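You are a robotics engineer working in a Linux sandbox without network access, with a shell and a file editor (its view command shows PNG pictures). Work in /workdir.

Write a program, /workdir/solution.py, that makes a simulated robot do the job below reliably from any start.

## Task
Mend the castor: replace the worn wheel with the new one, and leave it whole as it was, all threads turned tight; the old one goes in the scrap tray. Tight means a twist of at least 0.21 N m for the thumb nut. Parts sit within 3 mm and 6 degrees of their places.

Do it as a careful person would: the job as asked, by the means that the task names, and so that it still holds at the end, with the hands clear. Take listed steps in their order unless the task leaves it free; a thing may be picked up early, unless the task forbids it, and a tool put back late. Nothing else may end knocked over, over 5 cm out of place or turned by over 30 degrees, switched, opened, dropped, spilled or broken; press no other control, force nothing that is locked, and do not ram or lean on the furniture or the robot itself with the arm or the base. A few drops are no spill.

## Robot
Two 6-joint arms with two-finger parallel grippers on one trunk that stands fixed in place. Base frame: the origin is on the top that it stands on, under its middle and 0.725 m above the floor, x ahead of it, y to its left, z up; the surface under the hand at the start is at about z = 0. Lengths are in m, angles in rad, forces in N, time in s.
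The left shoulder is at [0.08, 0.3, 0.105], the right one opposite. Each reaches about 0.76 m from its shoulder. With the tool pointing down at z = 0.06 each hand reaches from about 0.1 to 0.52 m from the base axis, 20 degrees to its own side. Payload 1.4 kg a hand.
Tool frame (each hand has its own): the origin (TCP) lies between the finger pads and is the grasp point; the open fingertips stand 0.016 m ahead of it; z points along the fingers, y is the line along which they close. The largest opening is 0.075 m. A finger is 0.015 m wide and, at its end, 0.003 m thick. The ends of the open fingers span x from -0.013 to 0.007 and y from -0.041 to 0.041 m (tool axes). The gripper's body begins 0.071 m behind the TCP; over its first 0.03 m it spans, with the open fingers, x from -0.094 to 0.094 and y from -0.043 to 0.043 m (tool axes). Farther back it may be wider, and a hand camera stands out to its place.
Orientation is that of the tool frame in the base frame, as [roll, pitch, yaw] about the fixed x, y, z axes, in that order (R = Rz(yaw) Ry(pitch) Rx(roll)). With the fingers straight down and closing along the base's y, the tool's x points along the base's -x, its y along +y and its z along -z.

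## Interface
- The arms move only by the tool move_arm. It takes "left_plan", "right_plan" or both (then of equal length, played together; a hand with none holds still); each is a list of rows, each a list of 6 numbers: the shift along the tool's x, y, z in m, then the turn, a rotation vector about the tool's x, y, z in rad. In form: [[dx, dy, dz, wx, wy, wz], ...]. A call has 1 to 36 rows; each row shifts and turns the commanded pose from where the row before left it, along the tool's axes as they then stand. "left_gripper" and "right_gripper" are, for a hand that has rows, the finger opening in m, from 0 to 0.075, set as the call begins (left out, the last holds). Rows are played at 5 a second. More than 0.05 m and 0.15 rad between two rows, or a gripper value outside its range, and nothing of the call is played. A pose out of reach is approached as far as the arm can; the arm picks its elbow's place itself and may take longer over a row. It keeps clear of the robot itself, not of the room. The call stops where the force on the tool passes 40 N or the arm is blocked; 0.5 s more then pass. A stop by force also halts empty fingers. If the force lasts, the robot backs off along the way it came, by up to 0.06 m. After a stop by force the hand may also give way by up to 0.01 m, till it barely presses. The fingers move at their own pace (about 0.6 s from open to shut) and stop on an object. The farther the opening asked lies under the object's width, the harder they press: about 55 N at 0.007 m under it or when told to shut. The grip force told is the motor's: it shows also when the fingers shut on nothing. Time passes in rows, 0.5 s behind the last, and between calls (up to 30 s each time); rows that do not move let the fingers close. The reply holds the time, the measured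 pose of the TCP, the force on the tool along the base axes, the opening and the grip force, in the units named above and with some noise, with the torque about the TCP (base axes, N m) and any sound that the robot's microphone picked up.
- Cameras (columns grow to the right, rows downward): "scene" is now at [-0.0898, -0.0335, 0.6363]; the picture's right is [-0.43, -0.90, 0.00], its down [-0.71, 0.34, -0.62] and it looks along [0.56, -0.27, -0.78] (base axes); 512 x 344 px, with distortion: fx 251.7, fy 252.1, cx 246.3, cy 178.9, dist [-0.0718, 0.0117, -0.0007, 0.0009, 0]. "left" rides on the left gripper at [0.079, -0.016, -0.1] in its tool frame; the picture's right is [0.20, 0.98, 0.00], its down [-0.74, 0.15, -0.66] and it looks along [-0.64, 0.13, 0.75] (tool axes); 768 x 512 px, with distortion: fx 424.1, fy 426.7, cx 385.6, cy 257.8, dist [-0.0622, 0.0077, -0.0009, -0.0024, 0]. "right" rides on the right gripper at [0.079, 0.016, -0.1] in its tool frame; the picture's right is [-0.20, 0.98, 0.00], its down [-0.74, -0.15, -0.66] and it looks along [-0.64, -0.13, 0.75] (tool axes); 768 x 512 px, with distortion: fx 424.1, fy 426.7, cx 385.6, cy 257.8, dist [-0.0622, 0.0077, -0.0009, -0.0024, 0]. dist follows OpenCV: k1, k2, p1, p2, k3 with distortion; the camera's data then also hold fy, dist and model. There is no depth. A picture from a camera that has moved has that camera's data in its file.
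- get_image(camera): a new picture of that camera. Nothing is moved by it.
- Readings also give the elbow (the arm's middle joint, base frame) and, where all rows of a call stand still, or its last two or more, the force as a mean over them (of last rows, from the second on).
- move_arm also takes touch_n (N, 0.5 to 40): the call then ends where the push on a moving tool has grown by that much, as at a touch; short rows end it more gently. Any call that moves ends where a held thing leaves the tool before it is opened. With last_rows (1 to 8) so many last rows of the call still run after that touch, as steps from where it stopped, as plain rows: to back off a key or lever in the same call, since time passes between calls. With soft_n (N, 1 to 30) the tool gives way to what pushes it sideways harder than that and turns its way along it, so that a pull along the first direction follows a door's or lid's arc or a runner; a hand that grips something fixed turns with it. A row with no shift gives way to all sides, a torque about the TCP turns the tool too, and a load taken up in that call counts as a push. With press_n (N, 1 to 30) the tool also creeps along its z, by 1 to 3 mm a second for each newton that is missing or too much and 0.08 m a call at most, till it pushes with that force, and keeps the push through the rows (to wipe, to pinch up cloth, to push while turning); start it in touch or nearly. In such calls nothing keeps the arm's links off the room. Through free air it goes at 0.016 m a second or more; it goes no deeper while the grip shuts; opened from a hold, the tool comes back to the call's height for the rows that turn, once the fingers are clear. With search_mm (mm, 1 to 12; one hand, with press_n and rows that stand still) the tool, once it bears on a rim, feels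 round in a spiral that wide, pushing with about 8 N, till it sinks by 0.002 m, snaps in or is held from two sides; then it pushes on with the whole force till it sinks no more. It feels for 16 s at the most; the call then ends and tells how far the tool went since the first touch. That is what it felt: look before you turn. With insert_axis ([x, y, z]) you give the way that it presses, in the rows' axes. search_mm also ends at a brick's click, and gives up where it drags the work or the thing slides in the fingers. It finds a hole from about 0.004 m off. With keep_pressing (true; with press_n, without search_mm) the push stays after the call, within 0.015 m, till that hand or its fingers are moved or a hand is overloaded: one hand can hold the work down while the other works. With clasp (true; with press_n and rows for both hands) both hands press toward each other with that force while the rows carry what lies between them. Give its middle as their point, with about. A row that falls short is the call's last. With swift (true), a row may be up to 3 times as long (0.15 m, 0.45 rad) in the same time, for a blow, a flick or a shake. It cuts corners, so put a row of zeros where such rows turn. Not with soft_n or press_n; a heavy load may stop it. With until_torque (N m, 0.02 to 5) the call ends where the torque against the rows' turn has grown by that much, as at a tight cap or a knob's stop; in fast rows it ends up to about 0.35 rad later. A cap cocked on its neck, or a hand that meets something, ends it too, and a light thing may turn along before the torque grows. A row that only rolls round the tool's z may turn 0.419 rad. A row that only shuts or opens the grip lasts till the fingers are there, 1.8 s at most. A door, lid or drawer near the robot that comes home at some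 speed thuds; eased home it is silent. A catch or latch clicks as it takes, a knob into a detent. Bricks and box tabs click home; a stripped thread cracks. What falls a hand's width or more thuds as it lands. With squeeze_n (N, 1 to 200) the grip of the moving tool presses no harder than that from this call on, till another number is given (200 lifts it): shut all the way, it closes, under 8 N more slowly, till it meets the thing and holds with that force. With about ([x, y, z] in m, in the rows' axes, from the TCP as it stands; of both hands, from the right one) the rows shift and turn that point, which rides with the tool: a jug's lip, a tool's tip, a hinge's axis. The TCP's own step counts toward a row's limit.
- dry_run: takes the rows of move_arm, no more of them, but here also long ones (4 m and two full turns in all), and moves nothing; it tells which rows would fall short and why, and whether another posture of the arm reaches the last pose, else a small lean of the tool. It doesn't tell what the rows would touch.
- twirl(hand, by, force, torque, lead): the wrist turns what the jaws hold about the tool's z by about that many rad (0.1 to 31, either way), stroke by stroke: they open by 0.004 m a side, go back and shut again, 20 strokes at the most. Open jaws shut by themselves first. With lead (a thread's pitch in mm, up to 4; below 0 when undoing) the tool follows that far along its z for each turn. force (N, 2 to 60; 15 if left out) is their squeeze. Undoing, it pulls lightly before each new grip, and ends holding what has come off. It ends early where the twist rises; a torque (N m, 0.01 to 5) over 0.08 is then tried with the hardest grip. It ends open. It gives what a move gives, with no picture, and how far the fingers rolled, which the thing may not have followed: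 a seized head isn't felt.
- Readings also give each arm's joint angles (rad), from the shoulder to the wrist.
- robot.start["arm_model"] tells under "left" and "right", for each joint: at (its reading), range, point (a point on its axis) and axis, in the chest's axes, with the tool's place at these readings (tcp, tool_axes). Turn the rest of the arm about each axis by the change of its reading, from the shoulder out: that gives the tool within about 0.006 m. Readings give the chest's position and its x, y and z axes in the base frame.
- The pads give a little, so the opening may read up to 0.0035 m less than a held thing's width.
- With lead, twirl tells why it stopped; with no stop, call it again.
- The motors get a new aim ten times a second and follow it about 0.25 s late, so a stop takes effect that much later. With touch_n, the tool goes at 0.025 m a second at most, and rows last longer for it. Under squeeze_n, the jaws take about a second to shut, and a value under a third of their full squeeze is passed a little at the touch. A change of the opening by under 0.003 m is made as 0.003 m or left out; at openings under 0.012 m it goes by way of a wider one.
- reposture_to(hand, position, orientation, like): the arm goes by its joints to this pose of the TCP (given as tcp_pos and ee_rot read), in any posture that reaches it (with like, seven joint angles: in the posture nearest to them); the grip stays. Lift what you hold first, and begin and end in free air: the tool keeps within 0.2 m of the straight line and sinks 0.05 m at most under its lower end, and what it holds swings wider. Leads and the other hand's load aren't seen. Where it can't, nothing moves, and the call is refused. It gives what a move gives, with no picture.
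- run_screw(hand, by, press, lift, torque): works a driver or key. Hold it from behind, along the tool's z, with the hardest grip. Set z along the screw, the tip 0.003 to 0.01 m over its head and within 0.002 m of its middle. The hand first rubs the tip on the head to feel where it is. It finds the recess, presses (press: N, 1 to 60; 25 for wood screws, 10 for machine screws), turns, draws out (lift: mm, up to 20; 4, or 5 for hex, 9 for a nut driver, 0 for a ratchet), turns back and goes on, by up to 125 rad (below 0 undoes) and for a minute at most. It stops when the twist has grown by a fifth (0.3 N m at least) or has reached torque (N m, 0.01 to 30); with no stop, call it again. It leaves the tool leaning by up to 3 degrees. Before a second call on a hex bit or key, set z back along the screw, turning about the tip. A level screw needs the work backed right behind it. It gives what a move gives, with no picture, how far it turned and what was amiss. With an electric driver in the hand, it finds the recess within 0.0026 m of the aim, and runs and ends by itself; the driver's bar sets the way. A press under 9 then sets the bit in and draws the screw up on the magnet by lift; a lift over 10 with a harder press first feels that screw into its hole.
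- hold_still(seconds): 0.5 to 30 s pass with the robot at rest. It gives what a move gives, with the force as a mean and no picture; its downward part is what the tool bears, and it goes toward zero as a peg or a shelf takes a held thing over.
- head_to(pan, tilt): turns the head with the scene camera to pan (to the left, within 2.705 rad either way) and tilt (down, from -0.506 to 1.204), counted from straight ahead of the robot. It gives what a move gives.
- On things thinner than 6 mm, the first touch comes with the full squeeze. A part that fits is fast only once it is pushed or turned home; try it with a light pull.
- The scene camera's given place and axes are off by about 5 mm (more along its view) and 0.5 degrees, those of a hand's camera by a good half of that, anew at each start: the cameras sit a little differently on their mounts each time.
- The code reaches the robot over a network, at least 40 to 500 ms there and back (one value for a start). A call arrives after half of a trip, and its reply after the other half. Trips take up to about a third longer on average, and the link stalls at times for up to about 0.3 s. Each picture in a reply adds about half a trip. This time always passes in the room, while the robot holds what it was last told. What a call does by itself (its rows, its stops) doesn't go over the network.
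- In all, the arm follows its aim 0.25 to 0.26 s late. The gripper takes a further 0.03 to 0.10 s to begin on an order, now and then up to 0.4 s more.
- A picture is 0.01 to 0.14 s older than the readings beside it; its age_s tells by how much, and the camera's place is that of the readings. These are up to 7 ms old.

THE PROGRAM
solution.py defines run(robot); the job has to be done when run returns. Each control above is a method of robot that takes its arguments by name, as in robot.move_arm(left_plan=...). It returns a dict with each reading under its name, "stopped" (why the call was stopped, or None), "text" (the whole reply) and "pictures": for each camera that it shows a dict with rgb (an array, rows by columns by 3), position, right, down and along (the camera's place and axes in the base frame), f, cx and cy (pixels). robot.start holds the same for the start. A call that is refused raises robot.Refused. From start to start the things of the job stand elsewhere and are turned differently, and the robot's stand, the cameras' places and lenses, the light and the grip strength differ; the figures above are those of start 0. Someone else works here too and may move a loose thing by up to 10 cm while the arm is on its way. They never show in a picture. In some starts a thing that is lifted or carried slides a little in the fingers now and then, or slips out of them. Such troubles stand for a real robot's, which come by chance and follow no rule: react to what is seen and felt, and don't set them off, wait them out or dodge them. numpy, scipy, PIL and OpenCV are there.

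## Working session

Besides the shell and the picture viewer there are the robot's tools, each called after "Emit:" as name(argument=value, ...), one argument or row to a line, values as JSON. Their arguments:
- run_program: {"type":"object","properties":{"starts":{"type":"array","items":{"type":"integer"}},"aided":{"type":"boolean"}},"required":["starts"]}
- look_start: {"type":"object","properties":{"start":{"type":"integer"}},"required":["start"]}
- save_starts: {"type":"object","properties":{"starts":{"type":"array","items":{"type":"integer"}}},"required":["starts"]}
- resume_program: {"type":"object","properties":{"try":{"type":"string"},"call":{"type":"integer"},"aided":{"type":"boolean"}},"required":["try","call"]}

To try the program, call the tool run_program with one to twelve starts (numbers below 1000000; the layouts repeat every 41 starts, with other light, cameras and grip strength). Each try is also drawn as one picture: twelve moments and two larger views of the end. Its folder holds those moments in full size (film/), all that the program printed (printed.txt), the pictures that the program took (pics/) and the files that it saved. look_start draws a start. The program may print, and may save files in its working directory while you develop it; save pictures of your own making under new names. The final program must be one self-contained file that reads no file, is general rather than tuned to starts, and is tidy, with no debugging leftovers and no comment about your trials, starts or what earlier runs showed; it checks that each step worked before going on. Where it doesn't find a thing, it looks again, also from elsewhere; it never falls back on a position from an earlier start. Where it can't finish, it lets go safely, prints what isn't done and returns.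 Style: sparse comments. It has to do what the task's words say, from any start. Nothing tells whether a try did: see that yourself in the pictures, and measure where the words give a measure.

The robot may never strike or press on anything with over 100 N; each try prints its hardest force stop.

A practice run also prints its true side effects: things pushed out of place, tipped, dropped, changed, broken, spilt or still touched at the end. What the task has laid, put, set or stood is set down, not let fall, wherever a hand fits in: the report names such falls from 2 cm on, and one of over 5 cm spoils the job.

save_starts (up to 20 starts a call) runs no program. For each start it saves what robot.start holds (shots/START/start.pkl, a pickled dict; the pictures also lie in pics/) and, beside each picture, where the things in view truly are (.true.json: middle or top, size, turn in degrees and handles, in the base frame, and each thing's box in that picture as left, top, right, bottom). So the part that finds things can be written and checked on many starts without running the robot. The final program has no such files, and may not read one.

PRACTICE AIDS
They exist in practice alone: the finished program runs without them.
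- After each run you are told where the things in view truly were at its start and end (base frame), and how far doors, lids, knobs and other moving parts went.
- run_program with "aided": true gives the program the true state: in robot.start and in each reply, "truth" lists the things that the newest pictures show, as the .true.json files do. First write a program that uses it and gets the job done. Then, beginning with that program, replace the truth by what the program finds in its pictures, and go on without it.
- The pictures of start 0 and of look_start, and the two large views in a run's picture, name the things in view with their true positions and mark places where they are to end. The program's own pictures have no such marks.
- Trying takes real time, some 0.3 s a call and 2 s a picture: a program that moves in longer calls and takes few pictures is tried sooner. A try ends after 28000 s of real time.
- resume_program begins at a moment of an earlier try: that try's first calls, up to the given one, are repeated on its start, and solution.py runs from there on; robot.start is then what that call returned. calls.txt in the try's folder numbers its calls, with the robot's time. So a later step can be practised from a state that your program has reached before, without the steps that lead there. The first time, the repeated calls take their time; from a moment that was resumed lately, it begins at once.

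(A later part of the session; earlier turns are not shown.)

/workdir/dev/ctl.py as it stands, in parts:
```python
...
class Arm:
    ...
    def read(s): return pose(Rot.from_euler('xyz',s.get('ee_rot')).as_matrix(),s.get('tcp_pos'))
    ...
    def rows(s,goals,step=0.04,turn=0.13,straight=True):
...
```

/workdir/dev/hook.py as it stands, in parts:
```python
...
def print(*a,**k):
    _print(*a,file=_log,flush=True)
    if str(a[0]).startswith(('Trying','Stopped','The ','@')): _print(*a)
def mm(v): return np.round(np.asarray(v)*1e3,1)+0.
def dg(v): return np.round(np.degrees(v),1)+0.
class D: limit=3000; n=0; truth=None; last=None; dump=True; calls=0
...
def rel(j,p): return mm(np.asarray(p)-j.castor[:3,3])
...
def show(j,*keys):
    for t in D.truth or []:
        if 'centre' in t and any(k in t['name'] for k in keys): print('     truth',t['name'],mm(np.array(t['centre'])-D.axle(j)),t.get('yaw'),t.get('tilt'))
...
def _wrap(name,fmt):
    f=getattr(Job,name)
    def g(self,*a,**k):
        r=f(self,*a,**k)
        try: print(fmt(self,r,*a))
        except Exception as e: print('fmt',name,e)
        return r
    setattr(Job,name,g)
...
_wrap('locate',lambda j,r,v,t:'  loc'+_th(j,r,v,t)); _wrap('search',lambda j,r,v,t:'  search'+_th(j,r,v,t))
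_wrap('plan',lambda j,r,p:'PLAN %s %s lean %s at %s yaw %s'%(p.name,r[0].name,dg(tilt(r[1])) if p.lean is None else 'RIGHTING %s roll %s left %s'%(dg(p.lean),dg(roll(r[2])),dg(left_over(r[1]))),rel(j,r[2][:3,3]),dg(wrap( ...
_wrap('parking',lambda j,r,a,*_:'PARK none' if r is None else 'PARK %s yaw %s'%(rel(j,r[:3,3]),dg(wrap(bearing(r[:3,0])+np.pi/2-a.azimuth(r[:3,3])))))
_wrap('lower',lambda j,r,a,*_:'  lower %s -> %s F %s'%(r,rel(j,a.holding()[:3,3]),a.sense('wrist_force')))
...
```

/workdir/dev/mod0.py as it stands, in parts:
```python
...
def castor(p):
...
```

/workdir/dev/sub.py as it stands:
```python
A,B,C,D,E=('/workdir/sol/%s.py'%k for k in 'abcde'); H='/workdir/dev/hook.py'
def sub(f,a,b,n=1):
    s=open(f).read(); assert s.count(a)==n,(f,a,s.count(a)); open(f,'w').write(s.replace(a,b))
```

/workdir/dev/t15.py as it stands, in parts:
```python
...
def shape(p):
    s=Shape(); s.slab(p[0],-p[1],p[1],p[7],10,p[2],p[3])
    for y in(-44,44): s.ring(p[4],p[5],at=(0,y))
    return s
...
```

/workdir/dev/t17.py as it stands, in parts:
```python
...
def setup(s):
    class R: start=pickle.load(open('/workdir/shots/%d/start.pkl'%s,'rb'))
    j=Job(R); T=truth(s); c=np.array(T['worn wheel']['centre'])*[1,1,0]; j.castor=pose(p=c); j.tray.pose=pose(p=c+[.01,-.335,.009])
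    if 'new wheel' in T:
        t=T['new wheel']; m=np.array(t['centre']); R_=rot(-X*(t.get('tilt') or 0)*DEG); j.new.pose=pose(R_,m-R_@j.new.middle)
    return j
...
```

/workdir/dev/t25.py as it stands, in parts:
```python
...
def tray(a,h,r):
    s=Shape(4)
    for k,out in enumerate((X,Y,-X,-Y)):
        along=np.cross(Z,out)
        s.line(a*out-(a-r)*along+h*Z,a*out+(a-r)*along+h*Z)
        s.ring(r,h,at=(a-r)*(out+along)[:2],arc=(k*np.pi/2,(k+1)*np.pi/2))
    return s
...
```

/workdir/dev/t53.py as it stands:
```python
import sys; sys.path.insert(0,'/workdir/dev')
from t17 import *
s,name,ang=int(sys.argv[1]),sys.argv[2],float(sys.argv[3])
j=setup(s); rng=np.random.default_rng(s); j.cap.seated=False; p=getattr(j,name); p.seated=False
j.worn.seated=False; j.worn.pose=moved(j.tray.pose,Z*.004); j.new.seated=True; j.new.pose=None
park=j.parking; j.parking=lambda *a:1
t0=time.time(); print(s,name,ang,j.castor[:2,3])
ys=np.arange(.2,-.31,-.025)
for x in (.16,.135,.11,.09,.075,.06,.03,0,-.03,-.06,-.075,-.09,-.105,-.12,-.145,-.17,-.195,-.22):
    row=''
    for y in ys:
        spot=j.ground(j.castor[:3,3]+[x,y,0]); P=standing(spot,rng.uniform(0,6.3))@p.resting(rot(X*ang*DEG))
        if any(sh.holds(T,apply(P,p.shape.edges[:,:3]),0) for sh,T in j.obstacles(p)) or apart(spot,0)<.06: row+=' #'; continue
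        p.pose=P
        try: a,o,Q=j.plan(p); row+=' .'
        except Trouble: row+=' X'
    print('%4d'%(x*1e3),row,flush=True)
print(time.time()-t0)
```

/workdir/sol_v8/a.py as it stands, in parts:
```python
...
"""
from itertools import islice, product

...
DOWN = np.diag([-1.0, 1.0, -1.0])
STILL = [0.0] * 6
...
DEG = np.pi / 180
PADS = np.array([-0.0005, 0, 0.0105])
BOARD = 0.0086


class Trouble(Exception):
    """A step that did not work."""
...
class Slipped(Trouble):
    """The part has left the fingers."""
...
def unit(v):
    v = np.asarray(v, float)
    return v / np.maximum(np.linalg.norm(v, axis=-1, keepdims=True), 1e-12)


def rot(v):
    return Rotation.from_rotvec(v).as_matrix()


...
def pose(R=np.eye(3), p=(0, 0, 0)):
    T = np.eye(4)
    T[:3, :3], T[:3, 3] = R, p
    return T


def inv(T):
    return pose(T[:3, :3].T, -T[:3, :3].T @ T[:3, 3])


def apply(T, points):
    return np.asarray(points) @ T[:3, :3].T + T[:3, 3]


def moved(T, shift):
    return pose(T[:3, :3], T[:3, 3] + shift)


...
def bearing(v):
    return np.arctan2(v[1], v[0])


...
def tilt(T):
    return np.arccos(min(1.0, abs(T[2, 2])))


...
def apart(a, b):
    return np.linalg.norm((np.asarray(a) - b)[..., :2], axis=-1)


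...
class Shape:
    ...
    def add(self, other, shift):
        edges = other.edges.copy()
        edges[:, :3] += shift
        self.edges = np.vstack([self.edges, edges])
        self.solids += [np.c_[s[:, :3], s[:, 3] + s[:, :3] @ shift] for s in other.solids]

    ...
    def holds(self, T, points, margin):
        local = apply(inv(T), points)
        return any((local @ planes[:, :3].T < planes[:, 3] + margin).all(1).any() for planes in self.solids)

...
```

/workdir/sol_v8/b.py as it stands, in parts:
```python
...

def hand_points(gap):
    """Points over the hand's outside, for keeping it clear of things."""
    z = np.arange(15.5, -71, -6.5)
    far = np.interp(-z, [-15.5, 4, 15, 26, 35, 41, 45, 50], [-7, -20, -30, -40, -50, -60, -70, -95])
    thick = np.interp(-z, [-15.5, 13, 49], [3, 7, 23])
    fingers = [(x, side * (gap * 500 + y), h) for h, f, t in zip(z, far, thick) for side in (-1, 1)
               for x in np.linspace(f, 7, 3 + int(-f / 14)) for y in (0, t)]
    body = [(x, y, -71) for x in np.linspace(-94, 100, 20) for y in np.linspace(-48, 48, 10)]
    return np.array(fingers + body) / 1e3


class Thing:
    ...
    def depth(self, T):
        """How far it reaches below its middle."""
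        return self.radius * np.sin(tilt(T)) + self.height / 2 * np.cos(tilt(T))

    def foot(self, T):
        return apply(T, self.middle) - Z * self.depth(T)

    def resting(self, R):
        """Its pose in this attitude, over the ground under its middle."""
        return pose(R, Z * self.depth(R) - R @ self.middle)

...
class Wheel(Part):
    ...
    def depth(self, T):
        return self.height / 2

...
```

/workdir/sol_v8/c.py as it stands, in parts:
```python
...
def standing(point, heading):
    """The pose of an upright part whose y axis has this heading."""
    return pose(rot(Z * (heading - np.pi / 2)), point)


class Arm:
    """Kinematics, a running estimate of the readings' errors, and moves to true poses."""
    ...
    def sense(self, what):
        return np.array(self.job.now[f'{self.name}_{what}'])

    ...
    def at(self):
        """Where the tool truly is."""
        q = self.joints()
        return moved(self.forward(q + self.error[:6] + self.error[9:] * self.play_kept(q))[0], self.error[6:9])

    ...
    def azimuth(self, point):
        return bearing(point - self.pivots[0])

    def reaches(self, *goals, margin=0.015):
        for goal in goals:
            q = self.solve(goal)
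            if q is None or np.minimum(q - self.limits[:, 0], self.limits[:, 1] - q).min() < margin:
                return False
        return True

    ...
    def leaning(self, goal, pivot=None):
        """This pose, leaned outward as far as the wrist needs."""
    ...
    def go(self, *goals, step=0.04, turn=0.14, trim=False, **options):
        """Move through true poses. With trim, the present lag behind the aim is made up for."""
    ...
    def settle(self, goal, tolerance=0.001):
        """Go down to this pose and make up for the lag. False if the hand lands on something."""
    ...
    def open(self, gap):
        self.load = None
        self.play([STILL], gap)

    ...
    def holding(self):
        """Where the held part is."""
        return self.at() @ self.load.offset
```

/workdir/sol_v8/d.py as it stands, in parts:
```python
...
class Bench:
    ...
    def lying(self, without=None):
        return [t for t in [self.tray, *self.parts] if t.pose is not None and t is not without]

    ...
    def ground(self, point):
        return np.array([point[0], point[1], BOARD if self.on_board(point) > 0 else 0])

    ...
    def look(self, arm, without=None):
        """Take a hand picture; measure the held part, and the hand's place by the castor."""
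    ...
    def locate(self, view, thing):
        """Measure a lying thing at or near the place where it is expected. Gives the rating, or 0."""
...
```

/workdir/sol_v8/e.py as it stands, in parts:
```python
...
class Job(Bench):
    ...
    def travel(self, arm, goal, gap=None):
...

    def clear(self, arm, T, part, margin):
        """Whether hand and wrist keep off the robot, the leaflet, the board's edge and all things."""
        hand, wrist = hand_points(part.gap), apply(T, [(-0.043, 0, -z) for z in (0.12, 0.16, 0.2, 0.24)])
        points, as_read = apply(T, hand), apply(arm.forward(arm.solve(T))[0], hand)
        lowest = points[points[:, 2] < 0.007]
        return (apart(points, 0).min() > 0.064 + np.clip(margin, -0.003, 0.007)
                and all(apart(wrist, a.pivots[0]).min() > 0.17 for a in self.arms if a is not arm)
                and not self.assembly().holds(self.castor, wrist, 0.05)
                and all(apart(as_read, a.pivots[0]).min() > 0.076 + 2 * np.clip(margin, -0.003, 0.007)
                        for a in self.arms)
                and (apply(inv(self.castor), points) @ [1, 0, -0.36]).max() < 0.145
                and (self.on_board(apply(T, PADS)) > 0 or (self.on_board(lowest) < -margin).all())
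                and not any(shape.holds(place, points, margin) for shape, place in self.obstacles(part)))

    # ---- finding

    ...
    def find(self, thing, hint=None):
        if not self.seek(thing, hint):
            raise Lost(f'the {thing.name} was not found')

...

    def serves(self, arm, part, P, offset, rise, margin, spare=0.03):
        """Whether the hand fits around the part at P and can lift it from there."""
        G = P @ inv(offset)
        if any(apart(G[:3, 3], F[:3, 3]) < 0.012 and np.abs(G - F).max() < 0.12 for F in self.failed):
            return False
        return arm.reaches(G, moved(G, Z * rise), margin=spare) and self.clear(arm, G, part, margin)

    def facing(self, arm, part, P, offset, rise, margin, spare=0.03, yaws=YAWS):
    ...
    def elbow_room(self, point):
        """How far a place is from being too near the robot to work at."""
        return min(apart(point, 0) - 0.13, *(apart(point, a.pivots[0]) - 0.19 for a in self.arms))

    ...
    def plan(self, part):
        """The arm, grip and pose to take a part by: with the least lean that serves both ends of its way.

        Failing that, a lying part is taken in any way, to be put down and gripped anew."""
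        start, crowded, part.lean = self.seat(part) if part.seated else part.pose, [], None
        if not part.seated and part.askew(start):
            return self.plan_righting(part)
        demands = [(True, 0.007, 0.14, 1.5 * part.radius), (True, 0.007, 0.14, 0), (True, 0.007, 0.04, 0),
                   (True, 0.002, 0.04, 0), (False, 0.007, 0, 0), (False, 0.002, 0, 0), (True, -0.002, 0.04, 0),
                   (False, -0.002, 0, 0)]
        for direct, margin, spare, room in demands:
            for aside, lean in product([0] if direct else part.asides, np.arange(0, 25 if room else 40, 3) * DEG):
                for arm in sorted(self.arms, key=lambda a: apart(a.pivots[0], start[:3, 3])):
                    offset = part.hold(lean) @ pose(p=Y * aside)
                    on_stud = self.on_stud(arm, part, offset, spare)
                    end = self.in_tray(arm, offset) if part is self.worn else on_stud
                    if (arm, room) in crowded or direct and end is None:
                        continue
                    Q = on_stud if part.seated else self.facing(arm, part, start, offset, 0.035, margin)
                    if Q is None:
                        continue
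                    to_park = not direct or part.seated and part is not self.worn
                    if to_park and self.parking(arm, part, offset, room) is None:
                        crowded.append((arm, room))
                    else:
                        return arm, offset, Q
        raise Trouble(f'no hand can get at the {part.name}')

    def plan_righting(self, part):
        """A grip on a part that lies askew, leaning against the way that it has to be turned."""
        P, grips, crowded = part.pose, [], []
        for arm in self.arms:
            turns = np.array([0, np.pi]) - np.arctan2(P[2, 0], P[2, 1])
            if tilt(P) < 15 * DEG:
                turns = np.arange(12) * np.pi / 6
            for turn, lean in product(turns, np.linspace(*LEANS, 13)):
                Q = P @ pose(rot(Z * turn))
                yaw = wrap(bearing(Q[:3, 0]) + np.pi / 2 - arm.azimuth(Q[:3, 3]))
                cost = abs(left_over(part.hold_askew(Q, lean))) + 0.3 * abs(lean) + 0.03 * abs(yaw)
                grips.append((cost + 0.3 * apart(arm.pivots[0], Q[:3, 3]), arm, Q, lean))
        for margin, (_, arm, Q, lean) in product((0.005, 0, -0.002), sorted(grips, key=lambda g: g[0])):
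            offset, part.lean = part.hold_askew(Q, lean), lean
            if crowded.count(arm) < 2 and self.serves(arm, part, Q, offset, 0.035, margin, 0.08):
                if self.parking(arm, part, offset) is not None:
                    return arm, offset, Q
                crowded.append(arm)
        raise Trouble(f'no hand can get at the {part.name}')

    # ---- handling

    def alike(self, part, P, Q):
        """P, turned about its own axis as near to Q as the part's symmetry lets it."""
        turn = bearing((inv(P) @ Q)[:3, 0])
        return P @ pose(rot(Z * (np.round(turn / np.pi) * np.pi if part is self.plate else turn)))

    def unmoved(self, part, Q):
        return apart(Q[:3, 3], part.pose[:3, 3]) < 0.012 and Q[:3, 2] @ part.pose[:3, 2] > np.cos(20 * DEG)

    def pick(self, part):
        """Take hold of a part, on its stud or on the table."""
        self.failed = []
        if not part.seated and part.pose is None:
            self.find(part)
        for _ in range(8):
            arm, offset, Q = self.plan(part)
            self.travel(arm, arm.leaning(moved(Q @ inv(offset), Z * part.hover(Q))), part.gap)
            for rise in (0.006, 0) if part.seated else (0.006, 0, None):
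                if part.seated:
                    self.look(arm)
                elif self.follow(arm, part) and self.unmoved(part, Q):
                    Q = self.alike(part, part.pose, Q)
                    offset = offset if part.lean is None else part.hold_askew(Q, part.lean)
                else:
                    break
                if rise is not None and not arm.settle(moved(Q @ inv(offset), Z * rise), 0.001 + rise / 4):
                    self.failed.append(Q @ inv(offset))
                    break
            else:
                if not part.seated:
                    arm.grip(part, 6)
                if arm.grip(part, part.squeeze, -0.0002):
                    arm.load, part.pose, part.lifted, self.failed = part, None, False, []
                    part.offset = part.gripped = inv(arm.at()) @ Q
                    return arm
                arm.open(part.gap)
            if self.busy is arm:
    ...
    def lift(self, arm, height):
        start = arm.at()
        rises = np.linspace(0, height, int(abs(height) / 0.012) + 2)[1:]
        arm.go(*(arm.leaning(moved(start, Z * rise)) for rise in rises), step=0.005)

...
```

```bash
cd /workdir && pkill -f t53.py; python3 - <<'EOF'
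import sys; sys.path.insert(0,'dev')
from sub import *
sub(A,'''PADS = np.array([-0.0005, 0, 0.0105])
''','''PADS = np.array([-0.0005, 0, 0.0105])
TIPS = np.array([-0.0005, 0, 0.0155])
''')
sub(E,'''    def clear(self, arm, T, part, margin):
        """Whether hand and wrist keep off the robot, the leaflet, the board's edge and all things."""
        hand, wrist = hand_points(part.gap), apply(T, [(-0.043, 0, -z) for z in (0.12, 0.16, 0.2, 0.24)])
''','''    def clear(self, arm, T, gap, margin, without=None):
        """Whether hand and wrist keep off the robot, the leaflet, the board's edge and all things."""
        hand, wrist = hand_points(gap), apply(T, [(-0.043, 0, -z) for z in (0.12, 0.16, 0.2, 0.24)])
''')
sub(E,'''.max() < 0.145
''','''.max() < (0.145 if margin > 0.002 else 0.18)
''')
sub(E,"for shape, place in self.obstacles(part)))\n\n    # ---- finding","for shape, place in self.obstacles(without)))\n\n    # ---- finding")
sub(E,'''    def serves(self, arm, part, P, offset, rise, margin, spare=0.03):
        """Whether the hand fits around the part at P and can lift it from there."""
        G = P @ inv(offset)
        if any(apart(G[:3, 3], F[:3, 3]) < 0.012 and np.abs(G - F).max() < 0.12 for F in self.failed):
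            return False
        return arm.reaches(G, moved(G, Z * rise), margin=spare) and self.clear(arm, G, part, margin)
''','''    def untried(self, G):
        return not any(apart(G[:3, 3], F[:3, 3]) < 0.012 and np.abs(G - F).max() < 0.12 for F in self.failed)

    def serves(self, arm, part, P, offset, rise, margin, spare=0.03):
        """Whether the hand fits around the part at P and can lift it from there."""
        G = P @ inv(offset)
        return (self.untried(G) and arm.reaches(G, moved(G, Z * rise), margin=spare)
                and self.clear(arm, G, part.gap, margin, part))
''')
sub(E,'''        Failing that, a lying part is taken in any way, to be put down and gripped anew."""''','''        Failing that, a lying part is taken in any way, to be put down and gripped anew. Else None."""''')
sub(E,'''        raise Trouble(f'no hand can get at the {part.name}')

    def plan_righting''','''
    def plan_righting''')
sub(E,'''                crowded.append(arm)
        raise Trouble(f'no hand can get at the {part.name}')
''','''                crowded.append(arm)

    def hindrance(self, part, point):
        """A measure of how much would be in the way of a grip at this place."""
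        x, y, _ = apply(inv(self.castor), point)
        gaps = [np.hypot(x, y - np.clip(y, -0.14, 0)) - 0.11, 0.11 - x, self.elbow_room(point) - 0.02,
                3 * (abs(self.on_board(point)) - 0.02)]
        gaps += [apart(point, t.pose[:3, 3]) - t.radius - 0.04 for t in self.lying(part)]
        return np.exp(-np.array(gaps) / 0.04).sum()

    def ways_out(self, part):
        """Straight shifts of a lying part to more open places, the best first."""
        middle, points = apply(part.pose, part.middle), apply(part.pose, part.shape.edges[::3, :3])
        obstacles, found = self.obstacles(part), []
        step_up = np.inf if self.on_board(middle) > 0 else max(0, self.on_board(points).max())
        for heading in np.arange(0, 360, 15) * DEG:
            for length in np.arange(0.01, 0.101, 0.01):
                way = rot(Z * heading) @ X * length
                if (self.on_board(points + way).max() > step_up + 0.002
                        or any(shape.holds(T, points + way, -0.002) for shape, T in obstacles)):
                    break
                found.append((self.hindrance(part, middle + way) / self.hindrance(part, middle), way))
        return [way for share, way in sorted(found, key=lambda f: f[0]) if share < 0.85]

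    def pushers(self, arm, tip, heading):
        """Openings and poses of the hand that have a finger's end at this place, to push along the heading."""
        across = rot(Z * arm.azimuth(tip)) @ Y
        for turn, lean, side in product((90, -90, 55, -55, 125, -125, 0, 180), (4, 14, 26, 38), (0, 1, -1)):
            R = rot(-across * lean * DEG) @ rot(Z * (heading + turn * DEG)) @ DOWN
            if side * R[2, 1] < 0.02:
                yield 0.075 if side else 0.006, pose(R, tip - R @ (TIPS + side * 0.039 * Y))

    def plan_shove(self, part):
        """An arm, opening, pose and shift by which one finger pushes a part to a more open place. Else None."""
        middle, points = apply(part.pose, part.middle), apply(part.pose, part.shape.edges[:, :3])
        hopeless = set()
        for way in self.ways_out(part):
            along = unit(way)
            tip = middle - along * (((middle - points) @ along).max() + 0.011)
            on_board = self.on_board(tip) > -0.012
            tip[2] = max(part.foot(part.pose)[2] + 0.004, BOARD * on_board + 0.003)
            if tip[2] > points[:, 2].max() - 0.002 or round(bearing(way), 2) in hopeless:
                continue
            fits, way = False, way + 0.006 * along
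            for arm in sorted(self.arms, key=lambda a: apart(a.pivots[0], tip)):
                for gap, T in self.pushers(arm, tip, bearing(way)):
                    down = [moved(T, Z * rise) for rise in (0, 0.015, 0.03)]
                    if self.untried(T) and all(arm.reaches(S) and self.clear(arm, S, gap, 0.001) for S in down):
                        fits, on = True, [moved(T, way * share) for share in (1, 0.66, 0.33)]
                        if all(arm.reaches(S) and self.clear(arm, S, gap, 0.001, part) for S in on):
                            return arm, gap, T, way
            if not fits:
                hopeless.add(round(bearing(way), 2))
''')
sub(E,'''    def pick(self, part):
''','''    def shove(self, part):
        """Push a lying part to a more open place. False if there is no way to."""
        planned = self.plan_shove(part)
        if planned is None:
            return False
        arm, gap, T, way = planned
        hover, middle = 2 * part.depth(part.pose) + 0.01, apply(part.pose, part.middle)
        self.travel(arm, arm.leaning(moved(T, Z * hover)), gap)
        self.locate(self.look(arm), part)
        shift = (apply(part.pose, part.middle) - middle) * [1, 1, 0]
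        if np.linalg.norm(shift) < 0.012:
            self.failed.append(T)
            if arm.settle(moved(T, shift), 0.002):
                start = arm.at()
                arm.go(*(moved(start, way * share) for share in (0.33, 0.66, 1)), step=0.003, touch_n=18)
                pushed = (arm.at() - start)[:3, 3] @ unit(way) - 0.006
                part.pose = moved(part.pose, unit(way) * max(0, pushed))
                arm.go(moved(arm.at(), -0.004 * unit(way)))
            self.lift(arm, hover)
        self.find(part)
        return True

    def pick(self, part):
''')
sub(E,'''        for _ in range(8):
            arm, offset, Q = self.plan(part)
''','''        for attempt in range(10):
            planned = self.plan(part)
            if not part.seated and (planned is None or attempt % 4 == 3) and self.shove(part):
                continue
            if planned is None:
                raise Trouble(f'no hand can get at the {part.name}')
            arm, offset, Q = planned
''')
EOF
cat > dev/t54.py <<'EOF'
import sys; sys.path.insert(0,'/workdir/dev')
from t17 import *
s,name,n=int(sys.argv[1]),sys.argv[2],int(sys.argv[3])
j=setup(s); rng=np.random.default_rng(s+int(os.environ.get('SEED',0))); j.cap.seated=False; p=getattr(j,name); p.seated=False
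j.worn.seated=False; j.worn.pose=moved(j.tray.pose,Z*.004); j.new.seated=True; j.new.pose=None
j.parking=lambda *a:1
ok=direct=0
for case in range(n):
    while True:
        x,y=rng.uniform(-.2,.16),rng.uniform(-.28,.16)
        u=rng.random()
        if u<.15: x=-.095-p.radius-.001
        elif u<.3: x=rng.choice([-1,1])*(.052+p.radius)
        spot=j.ground(j.castor[:3,3]+[x,y,0]); ang=rng.choice([0,90,90,180]) if isinstance(p,SmallPart) else 0; P=standing(spot,rng.uniform(0,6.3))@p.resting(rot(X*ang*DEG))
        pts=apply(P,p.shape.edges[:,:3]); ins=j.on_board(pts)
        if not(any(sh.holds(T,pts,0) for sh,T in j.obstacles(p)) or apart(pts,0).min()<.05 or min(apart(pts,a.pivots[0]).min() for a in j.arms)<.07 or j.on_board(spot)<0<ins.max()): break
    p.pose=P; out=['%s %d (%d,%d):'%(p.name,ang,x*1e3,y*1e3)]; t0=time.time(); j.failed=[]
    for k in range(6):
        if j.plan(p): ok+=1; direct+=k==0; out.append('OK'); break
        r=j.plan_shove(p)
        if not r: out.append('FAIL'); break
        a,gap,T,way=r; m=apply(p.pose,p.middle)+way-.006*unit(way)
        p.pose=moved(pose(rot(Z*rng.normal(0,.5))),j.ground(m))@p.resting(p.pose[:3,:3])
        out.append('%s g%d l%d>(%d,%d)'%(a.name[0],gap*1e3,tilt(T)/DEG,*((m-j.castor[:3,3])[:2]*1e3)))
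    if out[1]!='OK': print(*out,'%.0fs'%(time.time()-t0),flush=True)
print(s,'direct',direct,'ok',ok,'of',n)
EOF
timeout 550 python3 dev/t54.py 3 cap 60 > /tmp/a.txt 2>&1 & timeout 550 python3 dev/t54.py 0 cap 60 > /tmp/b.txt 2>&1; wait; cat /tmp/a.txt /tmp/b.txt
```

```text
cap 90 (61,-69): FAIL 9s
cap 90 (-59,-52): FAIL 9s
cap 90 (-189,31): l g75 l14>(-168,108) OK 3s
cap 90 (-61,-2): FAIL 8s
cap 180 (147,-279): FAIL 11s
cap 90 (-61,-103): FAIL 9s
cap 90 (91,-88): FAIL 2s
cap 90 (65,-81): r g75 l3>(81,-139) OK 24s
cap 90 (-105,-220): r g6 l3>(-130,-123) OK 1s
cap 0 (-176,-186): r g75 l3>(-226,-136) OK 20s
3 direct 50 ok 54 of 60
cap 0 (-105,-161): FAIL 14s
cap 90 (-9,65): l g6 l25>(77,89) OK 8s
cap 90 (-105,129): r g6 l3>(-144,198) OK 1s
cap 90 (-67,-36): r g6 l37>(-117,49) OK 4s
cap 180 (-61,-140): r g6 l37>(-60,-40) r g6 l38>(-60,59) OK 16s
cap 180 (-61,-25): r g6 l37>(-60,74) OK 12s
cap 90 (-61,-61): r g6 l38>(-60,38) OK 4s
cap 90 (-118,-120): r g6 l3>(-142,-33) OK 2s
cap 90 (-105,-23): r g6 l14>(-154,26) OK 1s
0 direct 51 ok 59 of 60
```

```bash
cd /workdir && python3 - <<'EOF'
import sys,re; sys.path.insert(0,'dev')
from sub import *
s=open(E).read()
a=s.index("    def pushers(self"); b=s.index("    # ---- handling")
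s=s[:a]+'''    def pushers(self, tip, heading):
        """Openings and poses of the hand that have a finger's end at this place, to push along the heading."""
        leans = [np.zeros(3)] + [rot(Z * a * DEG) @ X * b * DEG for b in (14, 28, 42) for a in range(0, 360, 45)]
        for turn, lean, side in product((90, -90, 55, -55, 125, -125, 0, 180), leans, (0, 1, -1)):
            R = rot(lean) @ rot(Z * (heading + turn * DEG)) @ DOWN
            end = tip + Z * 0.006 * abs(R[2, 0])
            yield 0.075 if side else 0.006, pose(R, end - R @ (TIPS + side * 0.039 * Y))

    def passers(self, arms, gap, T, shifts, without=None):
        """The arms whose hand is free at T and at these shifts from there."""
        poses = [moved(T, shift) for shift in shifts]
        for S in poses:
            points = apply(S, hand_points(gap))
            if ((points[:, 2] < BOARD * (self.on_board(points) > -0.003) + 0.001).any()
                    or any(shape.holds(place, points, 0.001) for shape, place in self.obstacles(without))):
                return []
        return [a for a in arms if all(a.reaches(S) and self.clear(a, S, gap, 0.001, without) for S in poses)]

    def plan_shove(self, part):
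        """An arm, opening, pose and shift by which one finger pushes a part to a more open place. Else None."""
        middle, points = apply(part.pose, part.middle), apply(part.pose, part.shape.edges[:, :3])
        arms, starts = sorted(self.arms, key=lambda a: apart(a.pivots[0], middle)), {}
        for heading, length in self.ways_out(part):
            along = rot(Z * heading) @ X
            tip = middle - along * (((middle - points) @ along).max() + 0.011)
            tip = min((tip + np.cross(Z, along) * d for d in (-0.003, 0.003)), key=lambda p: self.hindrance(part, p))
            tip[2] = max(part.foot(part.pose)[2] + 0.004, BOARD * (self.on_board(tip) > -0.012) + 0.003)
            if tip[2] > points[:, 2].max() - 0.002:
                continue
            if heading not in starts:
                free = ((gap, T, self.passers(arms, gap, T, np.outer((0, 0.015, 0.03), Z)))
                        for gap, T in self.pushers(tip, heading) if self.untried(T))
                starts[heading] = list(islice((start for start in free if start[2]), 15))
            way = along * (length + 0.006)
            for gap, T, able in starts[heading]:
                for arm in self.passers(able, gap, T, np.outer((1, 0.75, 0.5, 0.25), way), part):
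                    return arm, gap, T, way

'''+s[b:]
open(E,'w').write(s)
sub(E,'''        """Straight shifts of a lying part to more open places, the best first."""''','''        """Headings and lengths of the shifts that take a lying part to more open places, the best first."""''')
sub(E,"np.arange(0.01, 0.101, 0.01)","np.arange(0.01, 0.141, 0.01)")
sub(E,"found.append((self.hindrance(part, middle + way) / self.hindrance(part, middle), way))","found.append((self.hindrance(part, middle + way) / self.hindrance(part, middle), heading, length))")
sub(E,"return [way for share, way in sorted(found, key=lambda f: f[0]) if share < 0.85]","return [f[1:] for f in sorted(found, key=lambda f: f[0] + 2 * f[2]) if f[0] < 0.85]")
sub(E,"np.hypot(x, y - np.clip(y, -0.14, 0)) - 0.11, 0.11 - x","np.hypot(x - 0.02, y - np.clip(y, -0.14, 0)) - 0.11, 0.12 - x")
sub(B,"def hand_points(gap):","@lru_cache\ndef hand_points(gap):")
sub(A,"from itertools import","from functools import lru_cache\nfrom itertools import")
EOF
timeout 570 python3 dev/t54.py 3 cap 60 > /tmp/a.txt 2>&1 & timeout 570 python3 dev/t54.py 0 cap 60 > /tmp/b.txt 2>&1; wait; cat /tmp/a.txt /tmp/b.txt
```

```text
cap 90 (61,-69): r g6 l27>(61,70) OK 9s
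cap 90 (61,-2): r g6 l27>(61,77) OK 4s
cap 90 (147,-5): FAIL 2s
cap 90 (-61,-35): r g6 l27>(-60,104) OK 6s
cap 90 (-6,60): l g6 l27>(-132,26) OK 7s
cap 90 (-61,-52): r g6 l27>(-60,87) OK 5s
cap 90 (21,65): l g75 l42>(-35,122) OK 3s
cap 0 (-105,-220): r g6 l14>(-104,-110) OK 18s
cap 90 (61,10): l g6 l27>(71,-28) OK 5s
cap 90 (-105,157): l g6 l0>(-140,96) OK 3s
cap 90 (61,28): l g6 l27>(29,144) OK 4s
cap 90 (-61,41): r g6 l28>(9,162) OK 2s
3 direct 48 ok 59 of 60
cap 0 (-105,-161): r g6 l14>(-104,-21) OK 26s
cap 90 (-145,-81): r g75 l14>(-145,28) OK 8s
cap 90 (-105,129): l g6 l0>(-139,190) OK 2s
cap 90 (-67,-36): r g75 l27>(-137,33) OK 3s
cap 180 (-61,-140): r g75 l14>(-130,-19) OK 13s
cap 90 (145,127): r g75 l14>(159,141) OK 4s
cap 90 (61,34): l g75 l42>(29,150) OK 4s
cap 0 (-105,-223): r g6 l14>(-105,-363) OK 37s
cap 90 (-150,-142): r g6 l27>(-150,-22) OK 11s
0 direct 51 ok 60 of 60
```

```bash
cd /workdir && grep -c "def passers" sol/e.py && cat > dev/e20.py <<'EOF'

D.limit=3600; D.when=None; D.tried=set()
ODDS={'cap':.75,'axle nut':.3,'rear nut':.3,'spacer':.3,'side plate':.2,'worn wheel':.12,'new wheel':.12}
_take=Job.take
def take(j,part):
    key=(len(j.steps),part.name); D.when=None
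    if key not in D.tried and D.rng.random()<ODDS[part.name]: D.when=D.rng.uniform(.03,.5)
    D.tried.add(key); return _take(j,part)
Job.take=take
_p2=Arm.play
def play2(a,rows,gap=None,**o):
    part=a.load
    if part and part.lifted and gap is None and D.when is not None:
        for k,row in enumerate(rows):
            D.when-=np.linalg.norm(row[:3])+.002
            if D.when<0:
                D.when=None
                if k: _p2(a,rows[:k],None,**o)
                print('@ DROP',part.name,'step',17-len(a.job.steps),rel(a.job,a.holding()[:3,3])); a.load=None
                _p2(a,rows[k:k+1]+[STILL],a.sense('finger_gap')+.006); _p2(a,[STILL]*2,0); a.load=part
                raise Slipped('the %s slipped out of the fingers'%part.name)
    return _p2(a,rows,gap,**o)
Arm.play=play2
_run=run
def run(robot):
    D.rng=np.random.default_rng(int(np.asarray(robot.start['pictures']['scene']['rgb'],dtype=np.int64).sum()))
    _run(robot)
EOF
python3 - <<'EOF'
import sys; sys.path.insert(0,'/workdir/dev')
from sub import *
sub(H,"""_wrap('parking',""","""_wrap('plan_shove',lambda j,r,p:'SHOVE %s '%p.name+('none' if r is None else '%s gap %d lean %s from %s by %s'%(r[0].name,r[1]*1e3,dg(tilt(r[2])),rel(j,apply(r[2],TIPS)),mm(r[3]))))
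_wrap('shove',lambda j,r,p:'  shoved %s %s'%(r,show(j,p.name.split()[-1])))
_wrap('parking',""")
sub(H,"lambda j,r,p:'PLAN %s %s lean","lambda j,r,p:'PLAN %s none'%p.name if r is None else 'PLAN %s %s lean")
EOF
dev/clean.sh; dev/mk.sh dev/hook.py dev/e20.py
```

```text
1
solution.py: 1379: 117
1807 solution.py
```

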